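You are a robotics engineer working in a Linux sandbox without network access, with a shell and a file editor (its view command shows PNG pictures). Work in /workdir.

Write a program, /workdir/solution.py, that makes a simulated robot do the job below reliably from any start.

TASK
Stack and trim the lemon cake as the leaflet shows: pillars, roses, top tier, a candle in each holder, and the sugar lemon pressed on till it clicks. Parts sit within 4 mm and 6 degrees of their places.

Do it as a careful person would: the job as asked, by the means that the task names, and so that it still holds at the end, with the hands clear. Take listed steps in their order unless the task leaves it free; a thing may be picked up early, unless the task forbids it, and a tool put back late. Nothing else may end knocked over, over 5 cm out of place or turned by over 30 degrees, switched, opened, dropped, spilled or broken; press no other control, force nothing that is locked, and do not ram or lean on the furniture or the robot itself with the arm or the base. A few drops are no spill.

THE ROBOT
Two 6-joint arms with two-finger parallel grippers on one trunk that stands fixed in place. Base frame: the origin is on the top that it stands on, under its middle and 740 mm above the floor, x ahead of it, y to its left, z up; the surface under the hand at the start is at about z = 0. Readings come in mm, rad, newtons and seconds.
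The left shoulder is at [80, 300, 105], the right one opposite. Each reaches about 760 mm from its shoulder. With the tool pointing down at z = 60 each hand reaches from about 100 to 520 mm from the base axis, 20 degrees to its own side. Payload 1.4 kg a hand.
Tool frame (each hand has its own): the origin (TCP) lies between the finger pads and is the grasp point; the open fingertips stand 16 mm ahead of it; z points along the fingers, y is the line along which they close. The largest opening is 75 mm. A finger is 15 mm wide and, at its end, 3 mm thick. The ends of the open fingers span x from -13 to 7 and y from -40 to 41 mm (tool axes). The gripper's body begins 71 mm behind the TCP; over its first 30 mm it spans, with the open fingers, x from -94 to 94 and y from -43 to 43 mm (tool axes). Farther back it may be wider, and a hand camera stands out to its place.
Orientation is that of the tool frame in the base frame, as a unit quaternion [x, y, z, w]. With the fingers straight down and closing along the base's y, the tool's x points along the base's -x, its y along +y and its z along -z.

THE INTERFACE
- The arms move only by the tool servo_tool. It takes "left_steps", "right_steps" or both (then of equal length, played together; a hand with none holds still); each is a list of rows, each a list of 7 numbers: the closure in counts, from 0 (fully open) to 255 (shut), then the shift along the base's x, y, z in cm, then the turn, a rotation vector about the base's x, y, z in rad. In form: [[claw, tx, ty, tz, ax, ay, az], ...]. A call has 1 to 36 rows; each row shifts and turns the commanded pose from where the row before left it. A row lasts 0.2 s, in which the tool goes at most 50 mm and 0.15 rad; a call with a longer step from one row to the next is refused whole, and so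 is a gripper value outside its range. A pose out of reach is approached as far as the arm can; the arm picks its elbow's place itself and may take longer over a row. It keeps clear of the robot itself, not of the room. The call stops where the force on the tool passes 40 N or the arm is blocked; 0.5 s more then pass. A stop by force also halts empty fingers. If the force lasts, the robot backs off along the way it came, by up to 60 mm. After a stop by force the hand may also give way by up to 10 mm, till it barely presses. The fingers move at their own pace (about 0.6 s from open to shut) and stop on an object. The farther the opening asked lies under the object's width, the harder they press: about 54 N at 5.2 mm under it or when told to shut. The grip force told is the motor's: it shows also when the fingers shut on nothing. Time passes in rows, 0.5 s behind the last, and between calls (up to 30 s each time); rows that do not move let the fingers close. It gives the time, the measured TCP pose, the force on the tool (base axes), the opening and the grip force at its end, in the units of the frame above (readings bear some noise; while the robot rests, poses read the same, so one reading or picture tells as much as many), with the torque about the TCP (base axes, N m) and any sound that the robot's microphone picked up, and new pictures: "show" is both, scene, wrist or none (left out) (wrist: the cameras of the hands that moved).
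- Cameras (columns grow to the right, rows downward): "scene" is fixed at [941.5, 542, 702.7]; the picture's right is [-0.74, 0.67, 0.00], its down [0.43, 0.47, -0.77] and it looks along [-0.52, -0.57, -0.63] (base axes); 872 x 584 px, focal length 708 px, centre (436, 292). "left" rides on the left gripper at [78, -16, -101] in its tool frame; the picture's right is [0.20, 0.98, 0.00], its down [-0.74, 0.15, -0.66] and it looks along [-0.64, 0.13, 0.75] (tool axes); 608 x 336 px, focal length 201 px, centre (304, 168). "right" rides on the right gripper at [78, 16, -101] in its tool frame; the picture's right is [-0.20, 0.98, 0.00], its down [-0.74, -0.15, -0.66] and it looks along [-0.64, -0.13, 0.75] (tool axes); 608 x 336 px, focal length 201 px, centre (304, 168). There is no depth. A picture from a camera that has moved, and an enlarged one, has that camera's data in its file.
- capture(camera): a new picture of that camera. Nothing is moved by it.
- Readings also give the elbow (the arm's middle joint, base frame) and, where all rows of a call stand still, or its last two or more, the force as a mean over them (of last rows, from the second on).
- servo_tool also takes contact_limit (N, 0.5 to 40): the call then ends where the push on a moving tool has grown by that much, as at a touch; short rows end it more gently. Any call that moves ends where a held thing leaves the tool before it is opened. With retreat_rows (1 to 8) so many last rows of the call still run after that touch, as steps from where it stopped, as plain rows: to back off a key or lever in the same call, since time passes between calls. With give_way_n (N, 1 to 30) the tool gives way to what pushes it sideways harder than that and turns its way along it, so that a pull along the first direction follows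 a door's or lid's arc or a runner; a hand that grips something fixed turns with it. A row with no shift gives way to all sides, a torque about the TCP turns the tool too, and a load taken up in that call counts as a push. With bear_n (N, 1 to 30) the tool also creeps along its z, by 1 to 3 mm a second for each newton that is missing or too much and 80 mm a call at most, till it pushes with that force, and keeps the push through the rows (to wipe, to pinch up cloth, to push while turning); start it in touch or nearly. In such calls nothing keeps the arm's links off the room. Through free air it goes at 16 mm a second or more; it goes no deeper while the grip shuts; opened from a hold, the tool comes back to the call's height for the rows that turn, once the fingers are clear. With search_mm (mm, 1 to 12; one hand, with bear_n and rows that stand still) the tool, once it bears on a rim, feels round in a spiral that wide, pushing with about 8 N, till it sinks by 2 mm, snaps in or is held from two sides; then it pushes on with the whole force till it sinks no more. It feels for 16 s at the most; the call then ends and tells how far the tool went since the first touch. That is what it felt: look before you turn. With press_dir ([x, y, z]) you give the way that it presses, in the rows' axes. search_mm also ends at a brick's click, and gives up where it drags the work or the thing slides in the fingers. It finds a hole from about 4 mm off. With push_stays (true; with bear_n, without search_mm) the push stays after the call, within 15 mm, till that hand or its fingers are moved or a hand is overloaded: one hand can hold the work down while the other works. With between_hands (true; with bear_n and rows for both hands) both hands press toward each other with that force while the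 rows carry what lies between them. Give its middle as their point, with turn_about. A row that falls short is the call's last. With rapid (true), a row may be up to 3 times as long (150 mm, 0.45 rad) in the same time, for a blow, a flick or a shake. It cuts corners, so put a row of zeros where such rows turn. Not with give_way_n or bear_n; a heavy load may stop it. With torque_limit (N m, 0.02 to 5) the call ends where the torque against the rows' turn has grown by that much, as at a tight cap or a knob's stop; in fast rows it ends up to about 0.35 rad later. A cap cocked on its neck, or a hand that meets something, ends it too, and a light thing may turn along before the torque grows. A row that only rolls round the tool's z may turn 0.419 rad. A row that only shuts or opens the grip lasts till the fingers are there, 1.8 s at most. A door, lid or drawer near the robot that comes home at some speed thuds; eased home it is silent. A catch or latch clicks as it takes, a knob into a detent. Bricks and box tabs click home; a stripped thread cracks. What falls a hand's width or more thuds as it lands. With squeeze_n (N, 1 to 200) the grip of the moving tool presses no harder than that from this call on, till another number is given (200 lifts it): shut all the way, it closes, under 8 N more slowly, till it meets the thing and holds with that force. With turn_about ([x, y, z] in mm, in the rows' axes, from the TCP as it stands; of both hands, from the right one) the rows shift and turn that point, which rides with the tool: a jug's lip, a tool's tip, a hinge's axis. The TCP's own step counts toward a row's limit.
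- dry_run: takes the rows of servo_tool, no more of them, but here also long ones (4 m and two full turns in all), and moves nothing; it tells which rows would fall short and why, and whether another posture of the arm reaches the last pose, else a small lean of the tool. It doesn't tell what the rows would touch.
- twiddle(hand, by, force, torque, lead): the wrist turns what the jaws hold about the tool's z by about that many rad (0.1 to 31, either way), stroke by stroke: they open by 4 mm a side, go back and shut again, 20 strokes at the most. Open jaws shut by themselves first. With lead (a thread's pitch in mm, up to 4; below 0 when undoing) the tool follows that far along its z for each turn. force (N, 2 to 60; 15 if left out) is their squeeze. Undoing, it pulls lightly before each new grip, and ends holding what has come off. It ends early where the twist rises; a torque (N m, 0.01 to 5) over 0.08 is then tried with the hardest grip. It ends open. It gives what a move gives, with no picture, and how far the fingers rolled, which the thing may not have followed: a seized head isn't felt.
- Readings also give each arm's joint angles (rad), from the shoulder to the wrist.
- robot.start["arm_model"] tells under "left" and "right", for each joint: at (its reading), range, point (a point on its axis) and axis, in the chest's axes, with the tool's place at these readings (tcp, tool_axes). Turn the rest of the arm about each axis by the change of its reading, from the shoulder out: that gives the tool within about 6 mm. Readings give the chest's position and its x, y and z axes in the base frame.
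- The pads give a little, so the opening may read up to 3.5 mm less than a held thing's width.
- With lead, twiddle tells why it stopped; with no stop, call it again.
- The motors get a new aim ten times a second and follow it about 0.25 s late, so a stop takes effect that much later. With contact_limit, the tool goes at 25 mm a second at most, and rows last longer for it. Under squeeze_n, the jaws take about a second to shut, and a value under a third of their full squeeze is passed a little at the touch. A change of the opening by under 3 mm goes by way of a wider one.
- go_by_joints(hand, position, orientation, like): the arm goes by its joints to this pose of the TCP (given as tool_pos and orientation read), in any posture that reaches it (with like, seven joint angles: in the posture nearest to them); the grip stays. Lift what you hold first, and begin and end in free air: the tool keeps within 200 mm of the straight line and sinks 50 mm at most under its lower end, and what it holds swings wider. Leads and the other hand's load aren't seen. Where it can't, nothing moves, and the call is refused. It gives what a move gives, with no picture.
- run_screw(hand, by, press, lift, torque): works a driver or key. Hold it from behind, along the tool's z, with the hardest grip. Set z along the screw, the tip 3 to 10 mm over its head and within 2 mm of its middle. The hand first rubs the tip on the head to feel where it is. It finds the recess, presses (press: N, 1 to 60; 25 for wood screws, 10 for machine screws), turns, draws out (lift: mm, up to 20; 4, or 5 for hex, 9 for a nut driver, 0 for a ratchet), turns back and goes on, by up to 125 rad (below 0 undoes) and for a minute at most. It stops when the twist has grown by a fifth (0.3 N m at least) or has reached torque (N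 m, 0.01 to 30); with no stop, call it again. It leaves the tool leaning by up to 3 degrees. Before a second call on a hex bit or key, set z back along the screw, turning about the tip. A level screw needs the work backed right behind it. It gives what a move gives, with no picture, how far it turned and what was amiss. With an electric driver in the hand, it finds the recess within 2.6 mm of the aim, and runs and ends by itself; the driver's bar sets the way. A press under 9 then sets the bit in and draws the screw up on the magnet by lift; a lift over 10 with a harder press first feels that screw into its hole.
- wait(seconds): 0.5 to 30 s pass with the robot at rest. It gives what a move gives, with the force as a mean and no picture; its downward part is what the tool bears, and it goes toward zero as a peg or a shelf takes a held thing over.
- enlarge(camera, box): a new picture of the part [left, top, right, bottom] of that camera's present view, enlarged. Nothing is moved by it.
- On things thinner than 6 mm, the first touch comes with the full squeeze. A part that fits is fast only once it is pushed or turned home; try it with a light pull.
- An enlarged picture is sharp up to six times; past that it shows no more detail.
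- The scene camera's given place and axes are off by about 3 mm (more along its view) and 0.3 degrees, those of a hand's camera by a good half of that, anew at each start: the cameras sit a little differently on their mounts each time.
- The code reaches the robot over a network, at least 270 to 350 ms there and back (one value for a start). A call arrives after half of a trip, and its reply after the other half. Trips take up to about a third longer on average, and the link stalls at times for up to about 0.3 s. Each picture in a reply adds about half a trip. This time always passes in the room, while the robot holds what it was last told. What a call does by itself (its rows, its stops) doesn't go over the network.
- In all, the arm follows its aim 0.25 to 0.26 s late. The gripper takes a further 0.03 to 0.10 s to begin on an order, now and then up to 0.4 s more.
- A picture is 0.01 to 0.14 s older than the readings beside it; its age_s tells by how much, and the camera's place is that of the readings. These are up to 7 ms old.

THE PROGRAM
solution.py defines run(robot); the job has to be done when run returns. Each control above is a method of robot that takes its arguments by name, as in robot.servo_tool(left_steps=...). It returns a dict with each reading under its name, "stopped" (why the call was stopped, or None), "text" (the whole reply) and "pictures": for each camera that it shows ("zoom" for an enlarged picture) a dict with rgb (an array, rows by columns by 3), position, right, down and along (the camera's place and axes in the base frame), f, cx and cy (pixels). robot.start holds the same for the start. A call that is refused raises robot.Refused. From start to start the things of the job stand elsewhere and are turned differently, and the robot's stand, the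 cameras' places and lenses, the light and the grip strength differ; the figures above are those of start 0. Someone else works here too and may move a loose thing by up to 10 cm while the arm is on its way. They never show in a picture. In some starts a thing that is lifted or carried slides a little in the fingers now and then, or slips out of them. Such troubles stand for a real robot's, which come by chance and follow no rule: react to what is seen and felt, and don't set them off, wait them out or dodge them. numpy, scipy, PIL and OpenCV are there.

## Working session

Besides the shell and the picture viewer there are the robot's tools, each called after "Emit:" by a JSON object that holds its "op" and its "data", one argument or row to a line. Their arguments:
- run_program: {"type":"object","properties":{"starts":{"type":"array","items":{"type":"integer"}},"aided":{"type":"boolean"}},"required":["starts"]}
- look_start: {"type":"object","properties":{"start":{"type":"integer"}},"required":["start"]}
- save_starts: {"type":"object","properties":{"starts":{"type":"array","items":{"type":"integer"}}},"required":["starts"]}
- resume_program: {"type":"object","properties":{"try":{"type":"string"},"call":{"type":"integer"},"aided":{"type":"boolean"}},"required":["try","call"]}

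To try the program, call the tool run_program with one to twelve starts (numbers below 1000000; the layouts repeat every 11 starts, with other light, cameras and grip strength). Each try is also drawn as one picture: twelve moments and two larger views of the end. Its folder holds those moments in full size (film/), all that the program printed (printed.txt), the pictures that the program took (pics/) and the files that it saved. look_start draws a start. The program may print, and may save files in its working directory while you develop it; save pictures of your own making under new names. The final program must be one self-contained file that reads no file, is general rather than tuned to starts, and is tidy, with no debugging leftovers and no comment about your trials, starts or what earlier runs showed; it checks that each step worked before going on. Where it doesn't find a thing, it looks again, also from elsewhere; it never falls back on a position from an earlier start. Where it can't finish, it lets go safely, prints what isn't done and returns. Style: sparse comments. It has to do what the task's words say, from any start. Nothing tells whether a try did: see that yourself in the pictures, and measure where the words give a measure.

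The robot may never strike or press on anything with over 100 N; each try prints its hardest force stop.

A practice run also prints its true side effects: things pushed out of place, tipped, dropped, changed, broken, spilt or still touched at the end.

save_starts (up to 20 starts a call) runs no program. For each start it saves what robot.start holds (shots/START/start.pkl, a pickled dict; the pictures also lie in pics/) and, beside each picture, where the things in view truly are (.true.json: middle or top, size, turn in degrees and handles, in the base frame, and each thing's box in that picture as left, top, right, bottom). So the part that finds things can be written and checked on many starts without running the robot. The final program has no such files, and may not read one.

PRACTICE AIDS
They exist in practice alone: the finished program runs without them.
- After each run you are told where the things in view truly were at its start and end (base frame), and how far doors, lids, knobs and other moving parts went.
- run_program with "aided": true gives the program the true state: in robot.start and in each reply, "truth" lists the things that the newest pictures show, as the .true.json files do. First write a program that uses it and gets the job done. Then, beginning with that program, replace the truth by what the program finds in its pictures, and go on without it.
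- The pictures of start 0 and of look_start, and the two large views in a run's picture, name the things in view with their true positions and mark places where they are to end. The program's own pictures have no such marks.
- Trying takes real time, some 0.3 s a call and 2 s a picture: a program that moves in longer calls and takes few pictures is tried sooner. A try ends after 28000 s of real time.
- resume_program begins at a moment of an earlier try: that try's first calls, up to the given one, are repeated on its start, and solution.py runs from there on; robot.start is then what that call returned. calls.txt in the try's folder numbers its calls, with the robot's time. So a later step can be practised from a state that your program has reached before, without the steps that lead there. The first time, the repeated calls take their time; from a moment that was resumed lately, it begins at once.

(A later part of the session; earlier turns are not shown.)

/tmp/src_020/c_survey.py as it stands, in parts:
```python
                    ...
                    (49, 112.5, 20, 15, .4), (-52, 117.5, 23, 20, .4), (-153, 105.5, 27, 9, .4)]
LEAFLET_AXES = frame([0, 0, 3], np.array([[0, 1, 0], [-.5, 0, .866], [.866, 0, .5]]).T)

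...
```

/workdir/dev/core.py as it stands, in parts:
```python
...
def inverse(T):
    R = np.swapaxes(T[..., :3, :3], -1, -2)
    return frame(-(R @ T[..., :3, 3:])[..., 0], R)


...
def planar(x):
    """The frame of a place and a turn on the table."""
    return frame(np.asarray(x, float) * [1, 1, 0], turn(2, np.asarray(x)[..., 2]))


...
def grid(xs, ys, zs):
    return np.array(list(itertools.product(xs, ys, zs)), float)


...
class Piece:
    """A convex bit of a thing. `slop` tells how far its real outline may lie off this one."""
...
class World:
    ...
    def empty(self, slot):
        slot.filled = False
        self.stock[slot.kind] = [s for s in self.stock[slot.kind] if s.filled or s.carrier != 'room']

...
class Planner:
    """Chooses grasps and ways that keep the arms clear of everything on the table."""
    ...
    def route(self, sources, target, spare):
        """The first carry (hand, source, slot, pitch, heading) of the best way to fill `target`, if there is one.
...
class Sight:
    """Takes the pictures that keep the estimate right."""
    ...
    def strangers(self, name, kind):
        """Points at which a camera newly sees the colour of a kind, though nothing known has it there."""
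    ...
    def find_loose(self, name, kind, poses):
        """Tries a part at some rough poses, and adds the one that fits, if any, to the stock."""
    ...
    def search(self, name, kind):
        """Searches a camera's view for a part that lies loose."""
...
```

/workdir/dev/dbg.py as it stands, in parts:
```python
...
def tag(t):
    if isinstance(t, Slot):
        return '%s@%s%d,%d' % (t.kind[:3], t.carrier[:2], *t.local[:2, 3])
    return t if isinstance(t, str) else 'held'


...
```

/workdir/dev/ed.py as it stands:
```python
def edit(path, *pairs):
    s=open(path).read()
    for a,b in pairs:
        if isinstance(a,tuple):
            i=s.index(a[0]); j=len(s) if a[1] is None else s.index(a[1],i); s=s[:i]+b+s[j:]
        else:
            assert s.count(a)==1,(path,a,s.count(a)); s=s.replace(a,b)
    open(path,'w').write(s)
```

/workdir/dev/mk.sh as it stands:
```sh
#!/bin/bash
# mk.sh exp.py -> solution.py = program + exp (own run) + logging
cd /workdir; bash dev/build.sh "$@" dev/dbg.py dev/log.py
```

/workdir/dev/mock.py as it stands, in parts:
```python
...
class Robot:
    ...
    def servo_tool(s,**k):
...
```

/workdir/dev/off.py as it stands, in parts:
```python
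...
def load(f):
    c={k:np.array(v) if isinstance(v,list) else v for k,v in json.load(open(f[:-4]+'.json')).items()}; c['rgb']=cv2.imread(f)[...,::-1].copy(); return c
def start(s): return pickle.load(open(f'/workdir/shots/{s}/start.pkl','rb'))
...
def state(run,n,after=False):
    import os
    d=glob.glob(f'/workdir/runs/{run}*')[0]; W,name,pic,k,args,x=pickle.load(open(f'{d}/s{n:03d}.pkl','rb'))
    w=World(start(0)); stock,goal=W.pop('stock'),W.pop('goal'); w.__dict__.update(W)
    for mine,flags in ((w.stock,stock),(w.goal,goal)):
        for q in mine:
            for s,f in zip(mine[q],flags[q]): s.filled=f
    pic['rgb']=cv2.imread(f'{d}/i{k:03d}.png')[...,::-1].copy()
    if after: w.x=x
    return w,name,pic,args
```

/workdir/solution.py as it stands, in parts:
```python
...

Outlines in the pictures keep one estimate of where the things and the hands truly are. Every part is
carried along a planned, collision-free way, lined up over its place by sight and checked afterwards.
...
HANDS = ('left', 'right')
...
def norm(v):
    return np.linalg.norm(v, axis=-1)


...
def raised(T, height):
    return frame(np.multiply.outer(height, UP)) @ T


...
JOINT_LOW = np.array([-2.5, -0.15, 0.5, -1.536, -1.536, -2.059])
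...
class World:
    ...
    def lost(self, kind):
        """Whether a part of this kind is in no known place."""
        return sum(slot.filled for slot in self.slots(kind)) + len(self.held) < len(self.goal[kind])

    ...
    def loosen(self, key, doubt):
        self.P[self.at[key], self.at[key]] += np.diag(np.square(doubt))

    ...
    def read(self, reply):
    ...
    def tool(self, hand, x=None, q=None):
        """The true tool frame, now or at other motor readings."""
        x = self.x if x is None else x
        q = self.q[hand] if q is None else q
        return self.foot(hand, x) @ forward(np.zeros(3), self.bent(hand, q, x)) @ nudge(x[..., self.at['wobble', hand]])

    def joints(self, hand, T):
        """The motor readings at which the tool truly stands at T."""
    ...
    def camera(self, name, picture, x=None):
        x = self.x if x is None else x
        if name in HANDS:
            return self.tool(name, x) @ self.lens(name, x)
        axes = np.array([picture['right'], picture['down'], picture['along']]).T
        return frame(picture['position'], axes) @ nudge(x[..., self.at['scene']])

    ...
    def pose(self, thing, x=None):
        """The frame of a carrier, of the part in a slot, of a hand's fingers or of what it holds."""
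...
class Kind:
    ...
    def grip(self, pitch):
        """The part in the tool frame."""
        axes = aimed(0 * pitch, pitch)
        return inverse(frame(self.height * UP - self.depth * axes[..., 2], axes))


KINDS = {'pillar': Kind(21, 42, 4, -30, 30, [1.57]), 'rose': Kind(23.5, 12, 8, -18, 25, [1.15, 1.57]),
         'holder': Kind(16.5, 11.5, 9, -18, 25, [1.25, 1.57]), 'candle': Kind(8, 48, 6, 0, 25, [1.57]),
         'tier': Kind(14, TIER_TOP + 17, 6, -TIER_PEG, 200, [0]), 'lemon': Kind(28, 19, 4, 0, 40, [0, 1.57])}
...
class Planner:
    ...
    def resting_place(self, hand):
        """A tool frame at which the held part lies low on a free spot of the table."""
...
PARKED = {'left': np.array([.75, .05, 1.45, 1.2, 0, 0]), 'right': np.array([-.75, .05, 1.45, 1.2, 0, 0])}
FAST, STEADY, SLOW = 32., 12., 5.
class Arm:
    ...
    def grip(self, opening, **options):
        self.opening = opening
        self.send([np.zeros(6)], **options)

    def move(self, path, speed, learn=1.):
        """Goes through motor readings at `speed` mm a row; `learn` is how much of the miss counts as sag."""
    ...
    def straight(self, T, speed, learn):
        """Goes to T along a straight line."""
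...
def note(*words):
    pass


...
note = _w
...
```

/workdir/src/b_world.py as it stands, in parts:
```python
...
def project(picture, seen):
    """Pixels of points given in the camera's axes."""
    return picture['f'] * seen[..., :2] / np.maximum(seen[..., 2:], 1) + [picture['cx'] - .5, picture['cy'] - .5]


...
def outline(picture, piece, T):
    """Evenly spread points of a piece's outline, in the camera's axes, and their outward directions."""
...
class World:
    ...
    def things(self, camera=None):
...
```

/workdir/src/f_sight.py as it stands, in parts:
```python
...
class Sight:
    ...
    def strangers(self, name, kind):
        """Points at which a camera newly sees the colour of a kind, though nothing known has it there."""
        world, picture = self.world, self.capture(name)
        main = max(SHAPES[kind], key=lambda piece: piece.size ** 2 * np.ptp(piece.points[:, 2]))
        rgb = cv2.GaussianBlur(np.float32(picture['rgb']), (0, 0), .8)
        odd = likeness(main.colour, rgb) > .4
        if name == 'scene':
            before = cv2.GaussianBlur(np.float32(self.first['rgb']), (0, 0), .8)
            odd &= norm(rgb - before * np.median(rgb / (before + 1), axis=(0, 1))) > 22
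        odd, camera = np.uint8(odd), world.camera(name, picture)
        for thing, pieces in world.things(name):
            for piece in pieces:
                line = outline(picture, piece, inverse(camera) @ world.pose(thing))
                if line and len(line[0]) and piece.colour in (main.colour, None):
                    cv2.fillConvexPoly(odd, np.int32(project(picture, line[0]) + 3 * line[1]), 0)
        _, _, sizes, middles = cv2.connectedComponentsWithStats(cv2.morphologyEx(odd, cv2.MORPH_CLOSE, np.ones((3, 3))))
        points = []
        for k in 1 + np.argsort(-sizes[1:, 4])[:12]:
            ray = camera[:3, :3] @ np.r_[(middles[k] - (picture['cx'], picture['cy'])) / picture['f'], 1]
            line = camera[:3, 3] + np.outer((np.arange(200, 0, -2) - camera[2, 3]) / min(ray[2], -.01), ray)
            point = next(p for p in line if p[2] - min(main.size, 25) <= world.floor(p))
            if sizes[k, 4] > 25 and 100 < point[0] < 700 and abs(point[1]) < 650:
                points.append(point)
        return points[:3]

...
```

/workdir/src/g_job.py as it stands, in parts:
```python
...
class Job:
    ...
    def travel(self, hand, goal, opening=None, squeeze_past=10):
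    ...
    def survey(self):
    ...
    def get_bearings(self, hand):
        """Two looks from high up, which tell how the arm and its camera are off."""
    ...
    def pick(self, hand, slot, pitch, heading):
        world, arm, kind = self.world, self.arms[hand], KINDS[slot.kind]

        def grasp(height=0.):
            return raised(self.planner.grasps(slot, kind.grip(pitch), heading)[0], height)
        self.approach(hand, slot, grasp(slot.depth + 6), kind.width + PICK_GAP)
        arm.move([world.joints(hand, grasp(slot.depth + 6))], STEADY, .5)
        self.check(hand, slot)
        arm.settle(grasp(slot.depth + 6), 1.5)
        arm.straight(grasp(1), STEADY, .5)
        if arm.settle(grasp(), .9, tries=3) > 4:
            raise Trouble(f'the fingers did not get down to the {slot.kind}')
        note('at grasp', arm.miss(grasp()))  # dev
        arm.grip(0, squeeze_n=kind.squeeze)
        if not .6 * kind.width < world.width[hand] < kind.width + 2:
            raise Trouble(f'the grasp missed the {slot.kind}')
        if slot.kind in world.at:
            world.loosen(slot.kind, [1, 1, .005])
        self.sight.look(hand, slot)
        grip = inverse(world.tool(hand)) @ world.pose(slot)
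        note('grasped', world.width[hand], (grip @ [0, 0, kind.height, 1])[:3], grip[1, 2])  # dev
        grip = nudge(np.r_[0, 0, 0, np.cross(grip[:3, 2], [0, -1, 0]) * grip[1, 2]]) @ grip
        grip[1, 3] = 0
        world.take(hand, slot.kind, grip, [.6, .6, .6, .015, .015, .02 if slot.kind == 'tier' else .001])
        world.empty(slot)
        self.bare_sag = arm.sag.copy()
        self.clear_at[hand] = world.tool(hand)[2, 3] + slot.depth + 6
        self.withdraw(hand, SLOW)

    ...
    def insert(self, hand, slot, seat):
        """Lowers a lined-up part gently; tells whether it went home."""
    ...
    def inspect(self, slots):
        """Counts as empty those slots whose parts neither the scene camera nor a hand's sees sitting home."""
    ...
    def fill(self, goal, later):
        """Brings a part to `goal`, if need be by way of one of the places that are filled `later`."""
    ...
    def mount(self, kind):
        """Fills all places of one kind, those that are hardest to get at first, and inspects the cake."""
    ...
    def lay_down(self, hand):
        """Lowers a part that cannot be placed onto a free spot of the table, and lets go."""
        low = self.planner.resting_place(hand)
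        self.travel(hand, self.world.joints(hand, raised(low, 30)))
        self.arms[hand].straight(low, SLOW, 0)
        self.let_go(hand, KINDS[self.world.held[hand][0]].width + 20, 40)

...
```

```bash
cd /workdir; cat > /tmp/e2.py <<'EOF'
import sys; sys.path.insert(0,'dev')
from ed import edit
edit('src/g_job.py',
('''        if slot.kind in world.at:
            world.loosen(slot.kind, [1, 1, .005])
''','''        if slot is world.askew:
            world.loosen('lean', [2, 2, 2, .08, .08, .005])
        elif slot.kind in world.at:
            world.loosen(slot.kind, [1, 1, .005])
'''))
import pickle, numpy as np
keys={n:[round(float(v),1) for v in pickle.load(open(f'shots/{n}/start.pkl','rb'))['pictures']['scene']['position']] for n in range(20)}
open('dev/drops.py','w').write('''

_KEYS = %r
# kind, which carry, when, kinds done first
_SCEN = {0: ('pillar', 'lifted', []), 1: ('rose', 'lifted', []), 2: ('rose', 'over', []), 3: ('pillar', 'grasp', []),
         4: ('tier', 'lifted', ['pillar']), 5: ('rose', 'lay', []), 6: ('holder', 'mid', ['pillar', 'tier']),
         7: ('candle', 'mid', ['pillar', 'tier', 'holder']), 8: ('lemon', 'lifted', ['pillar', 'tier']), 9: ('pillar', 'mid', []),
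         10: ('rose', 'mid', [])}
def run(robot):
    p = np.array(robot.start['pictures']['scene']['position'])
    n = min(_KEYS, key=lambda k: norm(p - _KEYS[k])); kind, when, first = _SCEN[n %% 11]
    note('SCENARIO', n, kind, when)
    J = Job(robot); w = J.world
    for hand, arm in J.arms.items():
        arm.move([np.maximum(w.q[hand] - [0, .25, 0, 0, 0, 0], JOINT_LOW + .1), PARKED[hand]], FAST, .7)
    J.survey()
    for hand in HANDS: J.get_bearings(hand)
    def near(k): return sorted(w.goal[k], key=lambda s: norm(w.pose(s)[:2, 3] - [60, 150 if k != 'pillar' else -150]))
    for k in first:
        if k == 'holder': J.fill(near(k)[0], [])
        else: J.mount(k)
    state = {'done': False}
    def drop(hand):
        state['done'] = True
        note('DROP', w.pose(('held', hand))[:3, 3])
        robot.servo_tool(**{hand + '_steps': [[255 * (1 - (KINDS[kind].width + 14) / 75), 0, 0, 0, 0, 0, 0]] * 3})
        J.arms[hand].grip(0)
    withdraw, place, check = J.withdraw, J.place, J.check
    def _withdraw(hand, *a):
        if when == 'grasp' and not state['done'] and w.held:
            J.arms[hand].straight(raised(w.tool(hand), 10), SLOW, 0); drop(hand)
        withdraw(hand, *a)
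    def _place(hand, slot):
        if not state['done']:
            if when == 'lifted': drop(hand)
            if when == 'mid':
                J.travel(hand, w.joints(hand, raised(J.planner.resting_place(hand), 90))); drop(hand)
            if when == 'lay':
                state['done'] = True; J.lay_down(hand); return
        place(hand, slot)
    def _check(hand, slot, radius=45):
        check(hand, slot, radius)
        if when == 'over' and not state['done'] and w.held: drop(hand)
    J.withdraw, J.place, J.check = _withdraw, _place, _check
    goals = near(kind)
    J.fill(goals[0], goals[1:3] if kind in ('rose', 'pillar') else [])
    J.inspect([s for v in w.goal.values() for s in v if s.filled])
    print(kind, when, 'filled', goals[0].filled, 'lost', w.lost(kind), 'strays', sum(s.carrier == 'room' for s in w.stock[kind]))
''' % keys)
EOF
python /tmp/e2.py; cat dev/dbg.py | head -40; bash dev/mk.sh dev/drops.py; python -c "import ast;ast.parse(open('solution.py').read())"
```

```text
def overlay(world, picture, label='', scale=1.):
    im = cv2.resize(picture['rgb'][..., ::-1], None, fx=scale, fy=scale, interpolation=cv2.INTER_CUBIC)
    if getattr(world, 'last', None):
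        lines, things, res, found, _ = world.last
        for p, f in zip(lines['pixels'], found):
            c = (0, 255, 0) if f > .1 else (0, 0, 255)
            cv2.circle(im, tuple(int(v) for v in ((p + .5) * scale - .5) * 16), 14, c, -1, cv2.LINE_AA, 4)
    cv2.putText(im, label, (4, 14), 0, .45, (255, 0, 255), 1)
    return im


def tag(t):
    if isinstance(t, Slot):
        return '%s@%s%d,%d' % (t.kind[:3], t.carrier[:2], *t.local[:2, 3])
    return t if isinstance(t, str) else 'held'


def brief(seen):
    return ' '.join('%s:%.2f/%d' % (tag(k), *v) for k, v in seen.items())
```

```bash
cd /workdir; ls runs | tail -20; ls runs/020_start55* | head -20; grep -n "obs .* scene" runs/020_start55*/log.txt | sed -n '1,200p' | awk '{print $5}' | tr '\n' ' '; grep -c . runs/020_start55*/log.txt
```

```text
019_start51
019_start52
019_start53
019_start54
019_start62
020_start55
020_start56
020_start57
020_start58
020_start59
020_start60
020_start61
020_start63
020_start64
020_start65
020_start73
021_start59
022_start59
023_start59
024_start56
calls.txt
film
film.png
i001.png
i002.png
i003.png
i004.png
i005.png
i006.png
i007.png
i008.png
i009.png
i010.png
i011.png
i012.png
i013.png
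i014.png
i015.png
i016.png
i017.png
1 2 3 4 5 6 8 10 12 14 18 27 31 42 46 55 59 68 72 83 84 85 86 87 88 92 101 105 118 122 135 139 150 157 161 170 174 189 193 202 206 219 224 225 226 227 228 229 230 231 232 233 234 235 239 244 253 254 255 256 257 258 259 260 261 262 263 264 265 269 280 284 293 297 310 314 325 326 327 328 329 330 331 332 333 334 335 336 337 338 339 340 341 345 358 362 371 375 384 388 397 398 399 400 401 402 403 404 405 406 407 408 409 410 411 412 413 414 415 416 417 421 426 429 432 433 434 435 436 437 438 439 440 441 442 443 444 445 446 447 448 449 450 451 452 1225
```

```bash
cd /workdir/dev; cat > tseek.py <<'EOF'
from off import *
import core
core.note=lambda *w: print(*[tag(x) if isinstance(x,Slot) else x for x in w])
w,name,pic,_=state('020_start55',18,True); w1,_,pic1,_=state('020_start55',8,True)
print(name,pic['rgb'].shape,pic['f'],pic1['f'])
class R:
    start={'pictures':{'scene':pic}}
    def capture(s,camera): return {'pictures':{'scene':pic}}
    def enlarge(s,camera,box):
        k=872/(box[2]-box[0]); z=dict(pic); z['rgb']=cv2.resize(pic['rgb'][box[1]:box[3],box[0]:box[2]],(872,584),interpolation=cv2.INTER_CUBIC)
        z['f']=pic['f']*k; z['cx']=(pic['cx']-box[0])*k; z['cy']=(pic['cy']-box[1])*k; return {'pictures':{'zoom':z}}
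S=Sight(R(),w); S.first=dict(pic,rgb=pic['rgb']*0+60)
for kind in ('rose','candle','holder','lemon','tier'):
    slot=w.stock[kind][0]; T=w.pose(slot); print(kind,T[:3,3]); w.empty(slot); print('lost',w.lost(kind))
    t=time.time(); print(S.strangers('scene',kind)); print(S.search('scene',kind),time.time()-t)
    for s in list(w.stock[kind]):
        if s.carrier=='room': w.empty(s)
    print(S.find_loose('scene',kind,[(raised(T,r),slot.depth,T[2,3]) for r in (0,6,12)]))
    P=Planner(w); print(P.route([w.stock[kind][-1]],w.goal[kind][0],[]))
    for s in list(w.stock[kind]):
        if s.carrier=='room': w.empty(s)
    slot.filled=True
EOF
python tseek.py
```

```text
scene (584, 872, 3) 802.3 802.3
rose [509.88 184.58  25.  ]Traceback (most recent call last):
  File "/workdir/dev/tseek.py", line 14, in <module>
    slot=w.stock[kind][0]; T=w.pose(slot); print(kind,T[:3,3]); w.empty(slot); print('lost',w.lost(kind))
                                                                                            ~~~~~~^^^^^^
TypeError: 'NoneType' object is not callable
```

```bash
cd /workdir/dev; sed -i "s/stock,goal=W.pop('stock'),W.pop('goal');/stock,goal=W.pop('stock'),W.pop('goal'); W.pop('lost',0);/" off.py; python tseek.py
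```

```text
scene (584, 872, 3) 802.3 802.3
rose [509.88 184.58  25.  ]
lost False
[array([511.15, 185.12,  36.  ])]
STRAY scene rose 0.6703296703296703 [507.89 181.78  33.67] [0.53 0.76 0.37]
True 6.859824180603027
STRAY scene rose 0.7052631578947368 [511.78 186.34  28.17] [ 0.01 -0.04  1.  ]
True
ROUTE rose left 0.20725148040779495 25.0 ros@ro509,184 ros@ca70,0
('left', <core.Slot object at 0x7f61ea1cced0>, <core.Slot object at 0x7f61d1250650>, np.float64(0.4363323129985824), np.float64(4.014257279586958))
candle [355.53 184.81   6.  ]
lost False
[array([328.42, 165.95,  28.  ])]
STRAY scene candle 0.7407407407407407 [354.99 184.    28.24] [-0.83 -0.56 -0.08]
True 2.7245638370513916
STRAY scene candle 0.782608695652174 [356.59 183.13   5.92] [-0.01  0.03  1.  ]
True
ROUTE candle left inf 0.0 can@ro355,184 can@ti34,0
None
holder [405.63 179.52  25.  ]
lost False
[array([404.27, 177.94,  32.  ])]
STRAY scene holder 0.5897435897435898 [401.48 176.86  29.8 ] [0.69 0.39 0.61]
True 5.988980293273926
STRAY scene holder 0
False
ROUTE holder left inf 0.0 hol@tr82,78 hol@ti34,0
None
lemon [ 508.32 -239.36   37.  ]
lost False
[array([215.21,  43.66,  14.  ]), array([ 215.99, -160.1 ,   14.  ]), array([ 504.18, -246.51,   50.  ])]
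STRAY scene lemon 0.975 [215.83  45.2   -2.47] [0.05 0.08 1.  ]
True 3.750837802886963
STRAY scene lemon 0.875 [ 509.67 -237.8    39.32] [-0.01  0.02  1.  ]
True
ROUTE lemon right 0.11225976155457125 25.0 lem@ro508,-239 lem@ti0,0
('right', <core.Slot object at 0x7f61d1573ed0>, <core.Slot object at 0x7f61d1250dd0>, np.float64(0.4363323129985824), np.float64(4.537856055185257))
tier [ 464.7  -381.08   45.  ]
lost False
[array([ 456.39, -397.1 ,   62.  ]), array([226.96,  51.69,  24.  ]), array([ 227.69, -149.55,   24.  ])]
STRAY scene tier 0.8284313725490197 [ 458.17 -391.63   39.02] [-0.01  0.01  1.  ]
True 1.5899662971496582
STRAY scene tier 0.8480392156862745 [ 464.59 -381.45   44.68] [-0.01  0.01  1.  ]
True
ROUTE tier right 1.6247586384721062 55.0 tie@ro464,-381 tie@ca0,0
('right', <core.Slot object at 0x7f61d1573ed0>, <core.Slot object at 0x7f61d1250950>, np.float64(0.9599310885968813), np.float64(5.235987755982989))
```

```bash
cd /workdir; cat > /tmp/e3.py <<'EOF'
import sys; sys.path.insert(0,'dev')
from ed import edit
edit('src/f_sight.py',
(('        for thing, pieces in world.things(name):','        _, _, sizes, middles'),'''        known = [(piece, world.pose(thing)) for thing, pieces in world.things(name) for piece in pieces]
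        for piece, T in known + [(LEAFLET, planar(world.leaflet) @ LEAFLET_AXES)]:
            line = outline(picture, piece, inverse(camera) @ T)
            if line and len(line[0]) and piece.colour in (main.colour, None):
                cv2.fillConvexPoly(odd, np.int32(project(picture, line[0]) + 3 * line[1]), 0)
'''))
edit('src/c_survey.py',
("LEAFLET_AXES =","LEAFLET = Piece(None, 1, grid(np.linspace(-210, 210, 9), np.linspace(0, 297, 7), [0]))\nLEAFLET_AXES ="))
EOF
python /tmp/e3.py; bash dev/mk.sh dev/drops.py; cd dev; python tseek.py 2>&1 | sed -n '/^lemon/,$p' | cut -c1-150
```

```text
lemon [ 506.82 -237.14   37.  ]
lost False
[array([ 502.67, -244.28,   50.  ])]
STRAY scene lemon 0.9411764705882353 [ 503.88 -243.49   34.6 ] [-0.01  0.15  0.99]
True 4.926504135131836
STRAY scene lemon 0.9 [ 506.72 -237.54   37.18] [-0.03  0.01  1.  ]
True
ROUTE lemon right 0.03485806143015891 25.0 lem@ro506,-237 lem@ti0,0
('right', <core.Slot object at 0x7f80d1a77350>, <core.Slot object at 0x7f80d1a74dd0>, np.float64(0.4363323129985824), np.float64(4.4505895925855405))
tier [ 463.29 -378.21   45.  ]
lost False
[array([ 454.96, -394.21,   62.  ])]
STRAY scene tier 0.8333333333333334 [ 456.72 -388.78   39.08] [-0.01  0.01  1.  ]
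True 1.6410133838653564
STRAY scene tier 0.8382352941176471 [ 464.33 -376.45   46.37] [-0.  0.  1.]
True
ROUTE tier right 1.6173392377623328 55.0 tie@ro463,-378 tie@ca0,0
('right', <core.Slot object at 0x7f80eaa8fed0>, <core.Slot object at 0x7f80d1a74950>, np.float64(0.9599310885968813), np.float64(5.235987755982989))
```

Emit:
{"op": "run_program", "data": {
  "starts": [0,1,2,3,4,5,6,7,8,9,10]
}}

```text
start 0: the program ran to its end; ended at 142 s after 88 calls; force stops 0; side effects: none; picture: runs/025_start0/film.png
truly, at the start (base frame, mm): bottom cake tier middle [467.0, -14.0, 33.0], turned 82.0 degrees; cake pillar middle [444.0, -275.0, 49.0], turned 97.0 degrees; cake pillar middle [438.0, -220.0, 49.0], turned 97.0 degrees; cake pillar middle [385.0, -282.0, 49.0], turned 97.0 degrees; cake pillar middle [378.0, -228.0, 49.0], turned 97.0 degrees; sugar rose middle [509.0, 185.0, 25.0], turned 85.0 degrees; sugar rose middle [515.0, 255.0, 25.0], turned 85.0 degrees; sugar rose middle [521.0, 325.0, 25.0], turned 85.0 degrees; sugar rose middle [460.0, 190.0, 25.0], turned 85.0 degrees; sugar rose middle [465.0, 259.0, 25.0], turned 85.0 degrees; sugar rose middle [471.0, 329.0, 25.0], turned 85.0 degrees; top cake tier middle [467.0, -378.0, 82.0], turned 97.0 degrees; candle holder middle [406.0, 182.0, 22.0], turned 85.0 degrees; cake candle middle [356.0, 186.0, 38.0], turned 85.0 degrees; candle holder middle [410.0, 236.0, 22.0], turned 85.0 degrees; cake candle middle [361.0, 241.0, 38.0], turned 85.0 degrees
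truly, at the end (base frame, mm): bottom cake tier middle [467.0, -14.0, 33.0], turned 82.0 degrees; cake pillar middle [444.0, -275.0, 49.0], turned 97.0 degrees; cake pillar middle [436.0, -38.0, 79.0], turned 84.0 degrees; cake pillar middle [385.0, -282.0, 49.0], turned 97.0 degrees; cake pillar middle [378.0, -228.0, 49.0], turned 97.0 degrees; sugar rose middle [509.0, 185.0, 25.0], turned 85.0 degrees; sugar rose middle [515.0, 255.0, 25.0], turned 85.0 degrees; sugar rose middle [521.0, 325.0, 25.0], turned 85.0 degrees; sugar rose middle [460.0, 190.0, 25.0], turned 85.0 degrees; sugar rose middle [465.0, 259.0, 25.0], turned 85.0 degrees; sugar rose middle [471.0, 329.0, 25.0], turned 85.0 degrees; top cake tier middle [467.0, -378.0, 82.0], turned 97.0 degrees; candle holder middle [406.0, 182.0, 22.0], turned 85.0 degrees; cake candle middle [356.0, 186.0, 38.0], turned 85.0 degrees; candle holder middle [410.0, 236.0, 22.0], turned 85.0 degrees; cake candle middle [361.0, 241.0, 38.0], turned 85.0 degrees
pillar lifted filled True lost False strays 0
real 267 s

start 1: the program ran to its end; ended at 137 s after 77 calls; force stops 0; side effects: none; picture: runs/025_start1/film.png
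truly, at the start (base frame, mm): bottom cake tier middle [501.0, 70.0, 33.0], turned 79.0 degrees; cake pillar middle [448.0, -232.0, 49.0], turned 92.0 degrees; cake pillar middle [446.0, -177.0, 49.0], turned 92.0 degrees; cake pillar middle [388.0, -234.0, 49.0], turned 92.0 degrees; cake pillar middle [386.0, -179.0, 49.0], turned 92.0 degrees; sugar rose middle [514.0, 294.0, 25.0], turned 81.0 degrees; sugar rose middle [525.0, 363.0, 25.0], turned 81.0 degrees; sugar rose middle [537.0, 432.0, 25.0], turned 81.0 degrees; sugar rose middle [465.0, 302.0, 25.0], turned 81.0 degrees; sugar rose middle [476.0, 371.0, 25.0], turned 81.0 degrees; sugar rose middle [487.0, 440.0, 25.0], turned 81.0 degrees; top cake tier middle [461.0, -337.0, 82.0], turned 92.0 degrees; candle holder middle [410.0, 299.0, 22.0], turned 81.0 degrees; cake candle middle [361.0, 307.0, 38.0], turned 81.0 degrees; candle holder middle [419.0, 353.0, 22.0], turned 81.0 degrees; cake candle middle [370.0, 361.0, 38.0], turned 81.0 degrees
truly, at the end (base frame, mm): bottom cake tier middle [501.0, 70.0, 33.0], turned 79.0 degrees; cake pillar middle [448.0, -232.0, 49.0], turned 92.0 degrees; cake pillar middle [446.0, -177.0, 49.0], turned 92.0 degrees; cake pillar middle [388.0, -234.0, 49.0], turned 92.0 degrees; cake pillar middle [386.0, -179.0, 49.0], turned 92.0 degrees; sugar rose middle [514.0, 294.0, 25.0], turned 81.0 degrees; sugar rose middle [525.0, 363.0, 25.0], turned 81.0 degrees; sugar rose middle [537.0, 432.0, 25.0], turned 81.0 degrees; sugar rose middle [435.0, 47.0, 66.0], turned 25.0 degrees; sugar rose middle [476.0, 371.0, 25.0], turned 81.0 degrees; sugar rose middle [487.0, 440.0, 25.0], turned 81.0 degrees; top cake tier middle [461.0, -337.0, 82.0],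 turned 92.0 degrees; candle holder middle [410.0, 299.0, 22.0], turned 81.0 degrees; cake candle middle [361.0, 307.0, 38.0], turned 81.0 degrees; candle holder middle [419.0, 353.0, 22.0], turned 81.0 degrees; cake candle middle [370.0, 361.0, 38.0], turned 81.0 degrees
rose lifted filled True lost False strays 0
real 259 s

start 2: the program ran to its end; ended at 154 s after 83 calls; force stops 0; side effects: none; picture: runs/025_start2/film.png
truly, at the start (base frame, mm): bottom cake tier middle [397.0, 141.0, 33.0], turned 87.0 degrees; cake pillar middle [400.0, -131.0, 49.0], turned 105.0 degrees; cake pillar middle [386.0, -78.0, 49.0], turned 105.0 degrees; cake pillar middle [342.0, -146.0, 49.0], turned 105.0 degrees; cake pillar middle [328.0, -93.0, 49.0], turned 105.0 degrees; sugar rose middle [467.0, 341.0, 25.0], turned 80.0 degrees; sugar rose middle [479.0, 410.0, 25.0], turned 80.0 degrees; sugar rose middle [491.0, 479.0, 25.0], turned 80.0 degrees; sugar rose middle [418.0, 349.0, 25.0], turned 80.0 degrees; sugar rose middle [430.0, 418.0, 25.0], turned 80.0 degrees; sugar rose middle [441.0, 487.0, 25.0], turned 80.0 degrees; top cake tier middle [437.0, -230.0, 82.0], turned 105.0 degrees; candle holder middle [364.0, 346.0, 22.0], turned 80.0 degrees; cake candle middle [314.0, 354.0, 38.0], turned 80.0 degrees; candle holder middle [373.0, 400.0, 22.0], turned 80.0 degrees; cake candle middle [323.0, 408.0, 38.0], turned 80.0 degrees
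truly, at the end (base frame, mm): bottom cake tier middle [397.0, 141.0, 33.0], turned 87.0 degrees; cake pillar middle [400.0, -131.0, 49.0], turned 105.0 degrees; cake pillar middle [386.0, -78.0, 49.0], turned 105.0 degrees; cake pillar middle [342.0, -146.0, 49.0], turned 105.0 degrees; cake pillar middle [328.0, -93.0, 49.0], turned 105.0 degrees; sugar rose middle [467.0, 341.0, 25.0], turned 80.0 degrees; sugar rose middle [335.0, 110.0, 66.0], turned -3.0 degrees; sugar rose middle [491.0, 479.0, 25.0], turned 80.0 degrees; sugar rose middle [418.0, 349.0, 25.0], turned 80.0 degrees; sugar rose middle [430.0, 418.0, 25.0], turned 80.0 degrees; sugar rose middle [441.0, 487.0, 25.0], turned 80.0 degrees; top cake tier middle [437.0, -230.0, 82.0], turned 105.0 degrees; candle holder middle [364.0, 346.0, 22.0], turned 80.0 degrees; cake candle middle [314.0, 354.0, 38.0], turned 80.0 degrees; candle holder middle [373.0, 400.0, 22.0], turned 80.0 degrees; cake candle middle [323.0, 408.0, 38.0], turned 80.0 degrees
rose over filled True lost False strays 0
real 285 s

start 3: the program ran to its end; ended at 115 s after 70 calls; force stops 0; side effects: none; picture: runs/025_start3/film.png
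truly, at the start (base frame, mm): bottom cake tier middle [474.0, -37.0, 33.0], turned 63.0 degrees; cake pillar middle [424.0, -320.0, 49.0], turned 82.0 degrees; cake pillar middle [432.0, -266.0, 49.0], turned 82.0 degrees; cake pillar middle [365.0, -312.0, 49.0], turned 82.0 degrees; cake pillar middle [372.0, -257.0, 49.0], turned 82.0 degrees; sugar rose middle [520.0, 182.0, 25.0], turned 82.0 degrees; sugar rose middle [529.0, 251.0, 25.0], turned 82.0 degrees; sugar rose middle [539.0, 321.0, 25.0], turned 82.0 degrees; sugar rose middle [470.0, 189.0, 25.0], turned 82.0 degrees; sugar rose middle [480.0, 258.0, 25.0], turned 82.0 degrees; sugar rose middle [490.0, 328.0, 25.0], turned 82.0 degrees; top cake tier middle [419.0, -426.0, 82.0], turned 82.0 degrees; candle holder middle [416.0, 184.0, 22.0], turned 82.0 degrees; cake candle middle [366.0, 191.0, 38.0], turned 82.0 degrees; candle holder middle [424.0, 238.0, 22.0], turned 82.0 degrees; cake candle middle [374.0, 245.0, 38.0], turned 82.0 degrees
truly, at the end (base frame, mm): bottom cake tier middle [474.0, -37.0, 33.0], turned 63.0 degrees; cake pillar middle [424.0, -320.0, 49.0], turned 82.0 degrees; cake pillar middle [436.0, -49.0, 79.0], turned 156.0 degrees; cake pillar middle [365.0, -312.0, 49.0], turned 82.0 degrees; cake pillar middle [372.0, -257.0, 49.0], turned 82.0 degrees; sugar rose middle [520.0, 182.0, 25.0], turned 82.0 degrees; sugar rose middle [529.0, 251.0, 25.0], turned 82.0 degrees; sugar rose middle [539.0, 321.0, 25.0], turned 82.0 degrees; sugar rose middle [470.0, 189.0, 25.0], turned 82.0 degrees; sugar rose middle [480.0, 258.0, 25.0], turned 82.0 degrees; sugar rose middle [490.0, 328.0, 25.0], turned 82.0 degrees; top cake tier middle [419.0, -426.0, 82.0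], turned 82.0 degrees; candle holder middle [416.0, 184.0, 22.0], turned 82.0 degrees; cake candle middle [366.0, 191.0, 38.0], turned 82.0 degrees; candle holder middle [424.0, 238.0, 22.0], turned 82.0 degrees; cake candle middle [374.0, 245.0, 38.0], turned 82.0 degrees
pillar grasp filled True lost False strays 0
real 217 s

start 4: the program ran to its end; ended at 335 s after 213 calls; force stops 0; side effects: none; picture: runs/025_start4/film.png
truly, at the start (base frame, mm): bottom cake tier middle [489.0, -43.0, 33.0], turned 73.0 degrees; cake pillar middle [427.0, -294.0, 49.0], turned 101.0 degrees; cake pillar middle [417.0, -240.0, 49.0], turned 101.0 degrees; cake pillar middle [368.0, -306.0, 49.0], turned 101.0 degrees; cake pillar middle [358.0, -252.0, 49.0], turned 101.0 degrees; sugar rose middle [539.0, 196.0, 25.0], turned 101.0 degrees; sugar rose middle [526.0, 265.0, 25.0], turned 101.0 degrees; sugar rose middle [513.0, 334.0, 25.0], turned 101.0 degrees; sugar rose middle [490.0, 187.0, 25.0], turned 101.0 degrees; sugar rose middle [477.0, 256.0, 25.0], turned 101.0 degrees; sugar rose middle [464.0, 325.0, 25.0], turned 101.0 degrees; top cake tier middle [456.0, -396.0, 82.0], turned 101.0 degrees; candle holder middle [440.0, 165.0, 22.0], turned 101.0 degrees; cake candle middle [391.0, 156.0, 38.0], turned 101.0 degrees; candle holder middle [430.0, 219.0, 22.0], turned 101.0 degrees; cake candle middle [380.0, 210.0, 38.0], turned 101.0 degrees
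truly, at the end (base frame, mm): bottom cake tier middle [489.0, -43.0, 33.0], turned 73.0 degrees; cake pillar middle [524.0, -24.0, 79.0], turned -131.0 degrees; cake pillar middle [507.0, -78.0, 79.0], turned 89.0 degrees; cake pillar middle [453.0, -61.0, 79.0], turned -158.0 degrees; sugar rose middle [539.0, 196.0, 25.0], turned 101.0 degrees; sugar rose middle [526.0, 265.0, 25.0], turned 101.0 degrees; sugar rose middle [513.0, 334.0, 25.0], turned 101.0 degrees; sugar rose middle [490.0, 187.0, 25.0], turned 101.0 degrees; sugar rose middle [477.0, 256.0, 25.0], turned 101.0 degrees; sugar rose middle [464.0, 325.0, 25.0], turned 101.0 degrees; top cake tier middle [488.0, -42.0, 159.0], turned 162.0 degrees; candle holder middle [440.0, 165.0, 22.0], turned 101.0 degrees; cake candle middle [391.0, 156.0, 38.0], turned 101.0 degrees; candle holder middle [430.0, 219.0, 22.0], turned 101.0 degrees; cake candle middle [380.0, 210.0, 38.0], turned 101.0 degrees; candle holder middle [420.0, 273.0, 22.0], turned 101.0 degrees
tier lifted filled True lost False strays 0
real 592 s

start 5: the program ran to its end; ended at 141 s after 78 calls; force stops 0; side effects: none; picture: runs/025_start5/film.png
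truly, at the start (base frame, mm): bottom cake tier middle [487.0, -89.0, 33.0], turned 75.0 degrees; cake pillar middle [461.0, -340.0, 49.0], turned 92.0 degrees; cake pillar middle [459.0, -285.0, 49.0], turned 92.0 degrees; cake pillar middle [401.0, -343.0, 49.0], turned 92.0 degrees; cake pillar middle [399.0, -288.0, 49.0], turned 92.0 degrees; sugar rose middle [517.0, 211.0, 25.0], turned 77.0 degrees; sugar rose middle [532.0, 279.0, 25.0], turned 77.0 degrees; sugar rose middle [548.0, 347.0, 25.0], turned 77.0 degrees; sugar rose middle [468.0, 222.0, 25.0], turned 77.0 degrees; sugar rose middle [484.0, 290.0, 25.0], turned 77.0 degrees; sugar rose middle [499.0, 358.0, 25.0], turned 77.0 degrees; top cake tier middle [475.0, -445.0, 82.0], turned 92.0 degrees; candle holder middle [414.0, 221.0, 22.0], turned 77.0 degrees; cake candle middle [365.0, 232.0, 38.0], turned 77.0 degrees; candle holder middle [426.0, 275.0, 22.0], turned 77.0 degrees; cake candle middle [377.0, 286.0, 38.0], turned 77.0 degrees
truly, at the end (base frame, mm): bottom cake tier middle [488.0, -89.0, 33.0], turned 75.0 degrees; cake pillar middle [461.0, -340.0, 49.0], turned 92.0 degrees; cake pillar middle [459.0, -285.0, 49.0], turned 92.0 degrees; cake pillar middle [401.0, -343.0, 49.0], turned 92.0 degrees; cake pillar middle [399.0, -288.0, 49.0], turned 92.0 degrees; sugar rose middle [517.0, 211.0, 25.0], turned 77.0 degrees; sugar rose middle [532.0, 279.0, 25.0], turned 77.0 degrees; sugar rose middle [437.0, -39.0, 66.0], turned 34.0 degrees; sugar rose middle [468.0, 222.0, 25.0], turned 77.0 degrees; sugar rose middle [484.0, 290.0, 25.0], turned 77.0 degrees; sugar rose middle [499.0, 358.0, 25.0], turned 77.0 degrees; top cake tier middle [436.0, -446.0, 82.0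], turned 91.0 degrees; candle holder middle [414.0, 221.0, 22.0], turned 77.0 degrees; cake candle middle [365.0, 232.0, 38.0], turned 77.0 degrees; candle holder middle [426.0, 275.0, 22.0], turned 77.0 degrees; cake candle middle [377.0, 286.0, 38.0], turned 77.0 degrees
rose lay filled True lost False strays 0
real 267 s

start 6: the program ran to its end; ended at 396 s after 231 calls; force stops 0; side effects: none; picture: runs/025_start6/film.png
truly, at the start (base frame, mm): bottom cake tier middle [446.0, -28.0, 33.0], turned 94.0 degrees; cake pillar middle [432.0, -276.0, 49.0], turned 93.0 degrees; cake pillar middle [430.0, -221.0, 49.0], turned 93.0 degrees; cake pillar middle [372.0, -279.0, 49.0], turned 93.0 degrees; cake pillar middle [370.0, -224.0, 49.0], turned 93.0 degrees; sugar rose middle [546.0, 187.0, 25.0], turned 100.0 degrees; sugar rose middle [533.0, 256.0, 25.0], turned 100.0 degrees; sugar rose middle [520.0, 325.0, 25.0], turned 100.0 degrees; sugar rose middle [496.0, 178.0, 25.0], turned 100.0 degrees; sugar rose middle [484.0, 247.0, 25.0], turned 100.0 degrees; sugar rose middle [471.0, 315.0, 25.0], turned 100.0 degrees; top cake tier middle [447.0, -381.0, 82.0], turned 93.0 degrees; candle holder middle [447.0, 156.0, 22.0], turned 100.0 degrees; cake candle middle [397.0, 147.0, 38.0], turned 100.0 degrees; candle holder middle [437.0, 210.0, 22.0], turned 100.0 degrees; cake candle middle [387.0, 201.0, 38.0], turned 100.0 degrees
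truly, at the end (base frame, mm): bottom cake tier middle [446.0, -28.0, 33.0], turned 94.0 degrees; cake pillar middle [472.0, 2.0, 79.0], turned 98.0 degrees; cake pillar middle [476.0, -54.0, 79.0], turned 177.0 degrees; cake pillar middle [416.0, -1.0, 79.0], turned -173.0 degrees; sugar rose middle [546.0, 187.0, 25.0], turned 100.0 degrees; sugar rose middle [533.0, 256.0, 25.0], turned 100.0 degrees; sugar rose middle [520.0, 325.0, 25.0], turned 100.0 degrees; sugar rose middle [496.0, 178.0, 25.0], turned 100.0 degrees; sugar rose middle [484.0, 247.0, 25.0], turned 100.0 degrees; sugar rose middle [471.0, 315.0, 25.0], turned 100.0 degrees; top cake tier middle [445.0, -28.0, 159.0], turned -176.0 degrees; candle holder middle [411.0, -30.0, 164.0], turned 6.0 degrees; cake candle middle [397.0, 147.0, 38.0], turned 100.0 degrees; candle holder middle [437.0, 210.0, 22.0], turned 100.0 degrees; cake candle middle [387.0, 201.0, 38.0], turned 100.0 degrees; candle holder middle [427.0, 264.0, 22.0], turned 100.0 degrees
holder mid filled True lost False strays 0
real 705 s

start 7: the program ran to its end; ended at 503 s after 311 calls; force stops 0; side effects: none; picture: runs/025_start7/film.png
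truly, at the start (base frame, mm): bottom cake tier middle [491.0, -42.0, 33.0], turned 97.0 degrees; cake pillar middle [457.0, -304.0, 49.0], turned 117.0 degrees; cake pillar middle [431.0, -255.0, 49.0], turned 117.0 degrees; cake pillar middle [403.0, -332.0, 49.0], turned 117.0 degrees; cake pillar middle [378.0, -283.0, 49.0], turned 117.0 degrees; sugar rose middle [549.0, 169.0, 25.0], turned 99.0 degrees; sugar rose middle [538.0, 238.0, 25.0], turned 99.0 degrees; sugar rose middle [527.0, 307.0, 25.0], turned 99.0 degrees; sugar rose middle [499.0, 161.0, 25.0], turned 99.0 degrees; sugar rose middle [488.0, 230.0, 25.0], turned 99.0 degrees; sugar rose middle [477.0, 299.0, 25.0], turned 99.0 degrees; top cake tier middle [513.0, -393.0, 82.0], turned 117.0 degrees; candle holder middle [449.0, 140.0, 22.0], turned 99.0 degrees; cake candle middle [399.0, 133.0, 38.0], turned 99.0 degrees; candle holder middle [440.0, 195.0, 22.0], turned 99.0 degrees; cake candle middle [391.0, 187.0, 38.0], turned 99.0 degrees
truly, at the end (base frame, mm): bottom cake tier middle [491.0, -42.0, 33.0], turned 97.0 degrees; cake pillar middle [516.0, -11.0, 79.0], turned 155.0 degrees; cake pillar middle [523.0, -67.0, 79.0], turned 135.0 degrees; cake pillar middle [467.0, -74.0, 79.0], turned 82.0 degrees; sugar rose middle [549.0, 169.0, 25.0], turned 99.0 degrees; sugar rose middle [538.0, 238.0, 25.0], turned 99.0 degrees; sugar rose middle [527.0, 307.0, 25.0], turned 99.0 degrees; sugar rose middle [499.0, 161.0, 25.0], turned 99.0 degrees; sugar rose middle [488.0, 230.0, 25.0], turned 99.0 degrees; sugar rose middle [478.0, 299.0, 25.0], turned 99.0 degrees; top cake tier middle [491.0, -42.0, 159.0], turned -173.0 degrees; candle holder middle [449.0, 140.0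, 22.0], turned 99.0 degrees; cake candle middle [399.0, 133.0, 38.0], turned 99.0 degrees; candle holder middle [440.0, 195.0, 22.0], turned 99.0 degrees; cake candle middle [391.0, 187.0, 38.0], turned 99.0 degrees; candle holder middle [432.0, 249.0, 22.0], turned 99.0 degrees
candle mid filled True lost False strays 1
real 903 s

start 8: the program ran to its end; ended at 361 s after 231 calls; force stops 0; side effects: none; picture: runs/025_start8/film.png
truly, at the start (base frame, mm): bottom cake tier middle [466.0, -78.0, 33.0], turned 83.0 degrees; cake pillar middle [448.0, -336.0, 49.0], turned 88.0 degrees; cake pillar middle [450.0, -281.0, 49.0], turned 88.0 degrees; cake pillar middle [388.0, -334.0, 49.0], turned 88.0 degrees; cake pillar middle [390.0, -279.0, 49.0], turned 88.0 degrees; sugar rose middle [541.0, 171.0, 25.0], turned 94.0 degrees; sugar rose middle [537.0, 241.0, 25.0], turned 94.0 degrees; sugar rose middle [533.0, 311.0, 25.0], turned 94.0 degrees; sugar rose middle [491.0, 168.0, 25.0], turned 94.0 degrees; sugar rose middle [487.0, 238.0, 25.0], turned 94.0 degrees; sugar rose middle [483.0, 308.0, 25.0], turned 94.0 degrees; top cake tier middle [455.0, -441.0, 82.0], turned 88.0 degrees; candle holder middle [439.0, 153.0, 22.0], turned 94.0 degrees; cake candle middle [389.0, 150.0, 38.0], turned 94.0 degrees; candle holder middle [436.0, 208.0, 22.0], turned 94.0 degrees; cake candle middle [386.0, 204.0, 38.0], turned 94.0 degrees
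truly, at the end (base frame, mm): bottom cake tier middle [466.0, -78.0, 33.0], turned 83.0 degrees; cake pillar middle [497.0, -53.0, 79.0], turned 84.0 degrees; cake pillar middle [491.0, -109.0, 79.0], turned 91.0 degrees; cake pillar middle [435.0, -102.0, 79.0], turned 69.0 degrees; cake pillar middle [441.0, -46.0, 79.0], turned 58.0 degrees; sugar rose middle [541.0, 171.0, 25.0], turned 94.0 degrees; sugar rose middle [537.0, 241.0, 25.0], turned 94.0 degrees; sugar rose middle [533.0, 311.0, 25.0], turned 94.0 degrees; sugar rose middle [491.0, 168.0, 25.0], turned 94.0 degrees; sugar rose middle [487.0, 238.0, 25.0], turned 94.0 degrees; sugar rose middle [483.0, 308.0, 25.0], turned 94.0 degrees; top cake tier middle [466.0, -78.0, 159.0], turned 83.0 degrees; candle holder middle [439.0, 153.0, 22.0], turned 94.0 degrees; cake candle middle [389.0, 150.0, 38.0], turned 94.0 degrees; candle holder middle [436.0, 208.0, 22.0], turned 94.0 degrees; cake candle middle [386.0, 204.0, 38.0], turned 94.0 degrees
lemon lifted filled True lost False strays 0
real 644 s

start 9: the program ran to its end; ended at 110 s after 59 calls; force stops 0; side effects: none; picture: runs/025_start9/film.png
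truly, at the start (base frame, mm): bottom cake tier middle [475.0, -15.0, 33.0], turned 108.0 degrees; cake pillar middle [452.0, -324.0, 49.0], turned 94.0 degrees; cake pillar middle [449.0, -269.0, 49.0], turned 94.0 degrees; cake pillar middle [392.0, -328.0, 49.0], turned 94.0 degrees; cake pillar middle [389.0, -273.0, 49.0], turned 94.0 degrees; sugar rose middle [517.0, 220.0, 25.0], turned 77.0 degrees; sugar rose middle [532.0, 288.0, 25.0], turned 77.0 degrees; sugar rose middle [548.0, 357.0, 25.0], turned 77.0 degrees; sugar rose middle [468.0, 231.0, 25.0], turned 77.0 degrees; sugar rose middle [484.0, 300.0, 25.0], turned 77.0 degrees; sugar rose middle [499.0, 368.0, 25.0], turned 77.0 degrees; top cake tier middle [469.0, -428.0, 82.0], turned 94.0 degrees; candle holder middle [414.0, 231.0, 22.0], turned 77.0 degrees; cake candle middle [365.0, 242.0, 38.0], turned 77.0 degrees; candle holder middle [426.0, 285.0, 22.0], turned 77.0 degrees; cake candle middle [377.0, 296.0, 38.0], turned 77.0 degrees
truly, at the end (base frame, mm): bottom cake tier middle [475.0, -15.0, 33.0], turned 108.0 degrees; cake pillar middle [153.0, -289.0, 10.0], turned -12.0 degrees; cake pillar middle [449.0, -269.0, 49.0], turned 94.0 degrees; cake pillar middle [392.0, -328.0, 49.0], turned 94.0 degrees; cake pillar middle [389.0, -273.0, 49.0], turned 94.0 degrees; sugar rose middle [517.0, 220.0, 25.0], turned 77.0 degrees; sugar rose middle [532.0, 288.0, 25.0], turned 77.0 degrees; sugar rose middle [548.0, 357.0, 25.0], turned 77.0 degrees; sugar rose middle [468.0, 231.0, 25.0], turned 77.0 degrees; sugar rose middle [484.0, 300.0, 25.0], turned 77.0 degrees; sugar rose middle [499.0, 368.0, 25.0], turned 77.0 degrees; top cake tier middle [469.0, -428.0, 82.0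], turned 94.0 degrees; candle holder middle [414.0, 231.0, 22.0], turned 77.0 degrees; cake candle middle [365.0, 242.0, 38.0], turned 77.0 degrees; candle holder middle [426.0, 285.0, 22.0], turned 77.0 degrees; cake candle middle [377.0, 296.0, 38.0], turned 77.0 degrees
^^^^^^^^
  File "solution.py", line 1286, in strangers
    point = next(p for p in line if p[2] - min(main.size, 25) <= world.floor(p))
StopIteration

real 218 s

start 10: the program ran to its end; ended at 115 s after 61 calls; force stops 0; side effects: none; picture: runs/025_start10/film.png
truly, at the start (base frame, mm): bottom cake tier middle [408.0, 66.0, 33.0], turned 86.0 degrees; cake pillar middle [420.0, -182.0, 49.0], turned 98.0 degrees; cake pillar middle [413.0, -127.0, 49.0], turned 98.0 degrees; cake pillar middle [361.0, -189.0, 49.0], turned 98.0 degrees; cake pillar middle [354.0, -135.0, 49.0], turned 98.0 degrees; sugar rose middle [534.0, 266.0, 25.0], turned 86.0 degrees; sugar rose middle [539.0, 335.0, 25.0], turned 86.0 degrees; sugar rose middle [544.0, 405.0, 25.0], turned 86.0 degrees; sugar rose middle [484.0, 269.0, 25.0], turned 86.0 degrees; sugar rose middle [489.0, 339.0, 25.0], turned 86.0 degrees; sugar rose middle [494.0, 409.0, 25.0], turned 86.0 degrees; top cake tier middle [444.0, -284.0, 82.0], turned 98.0 degrees; candle holder middle [430.0, 261.0, 22.0], turned 86.0 degrees; cake candle middle [380.0, 265.0, 38.0], turned 86.0 degrees; candle holder middle [434.0, 316.0, 22.0], turned 86.0 degrees; cake candle middle [384.0, 320.0, 38.0], turned 86.0 degrees
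truly, at the end (base frame, mm): bottom cake tier middle [408.0, 66.0, 33.0], turned 86.0 degrees; cake pillar middle [420.0, -182.0, 49.0], turned 98.0 degrees; cake pillar middle [413.0, -127.0, 49.0], turned 98.0 degrees; cake pillar middle [361.0, -189.0, 49.0], turned 98.0 degrees; cake pillar middle [354.0, -135.0, 49.0], turned 98.0 degrees; sugar rose middle [534.0, 266.0, 25.0], turned 86.0 degrees; sugar rose middle [539.0, 335.0, 25.0], turned 86.0 degrees; sugar rose middle [544.0, 405.0, 25.0], turned 86.0 degrees; sugar rose middle [484.0, 269.0, 25.0], turned 86.0 degrees; sugar rose middle [489.0, 339.0, 25.0], turned 86.0 degrees; sugar rose middle [61.0, 251.0, 9.0], turned 64.0 degrees; top cake tier middle [444.0, -284.0, 82.0], turned 98.0 degrees; candle holder middle [430.0, 261.0, 22.0], turned 86.0 degrees; cake candle middle [380.0, 265.0, 38.0], turned 86.0 degrees; candle holder middle [434.0, 316.0, 22.0], turned 86.0 degrees; cake candle middle [384.0, 320.0, 38.0], turned 86.0 degrees
^^^^^^^^
  File "solution.py", line 1286, in strangers
    point = next(p for p in line if p[2] - min(main.size, 25) <= world.floor(p))
StopIteration

real 228 s
```

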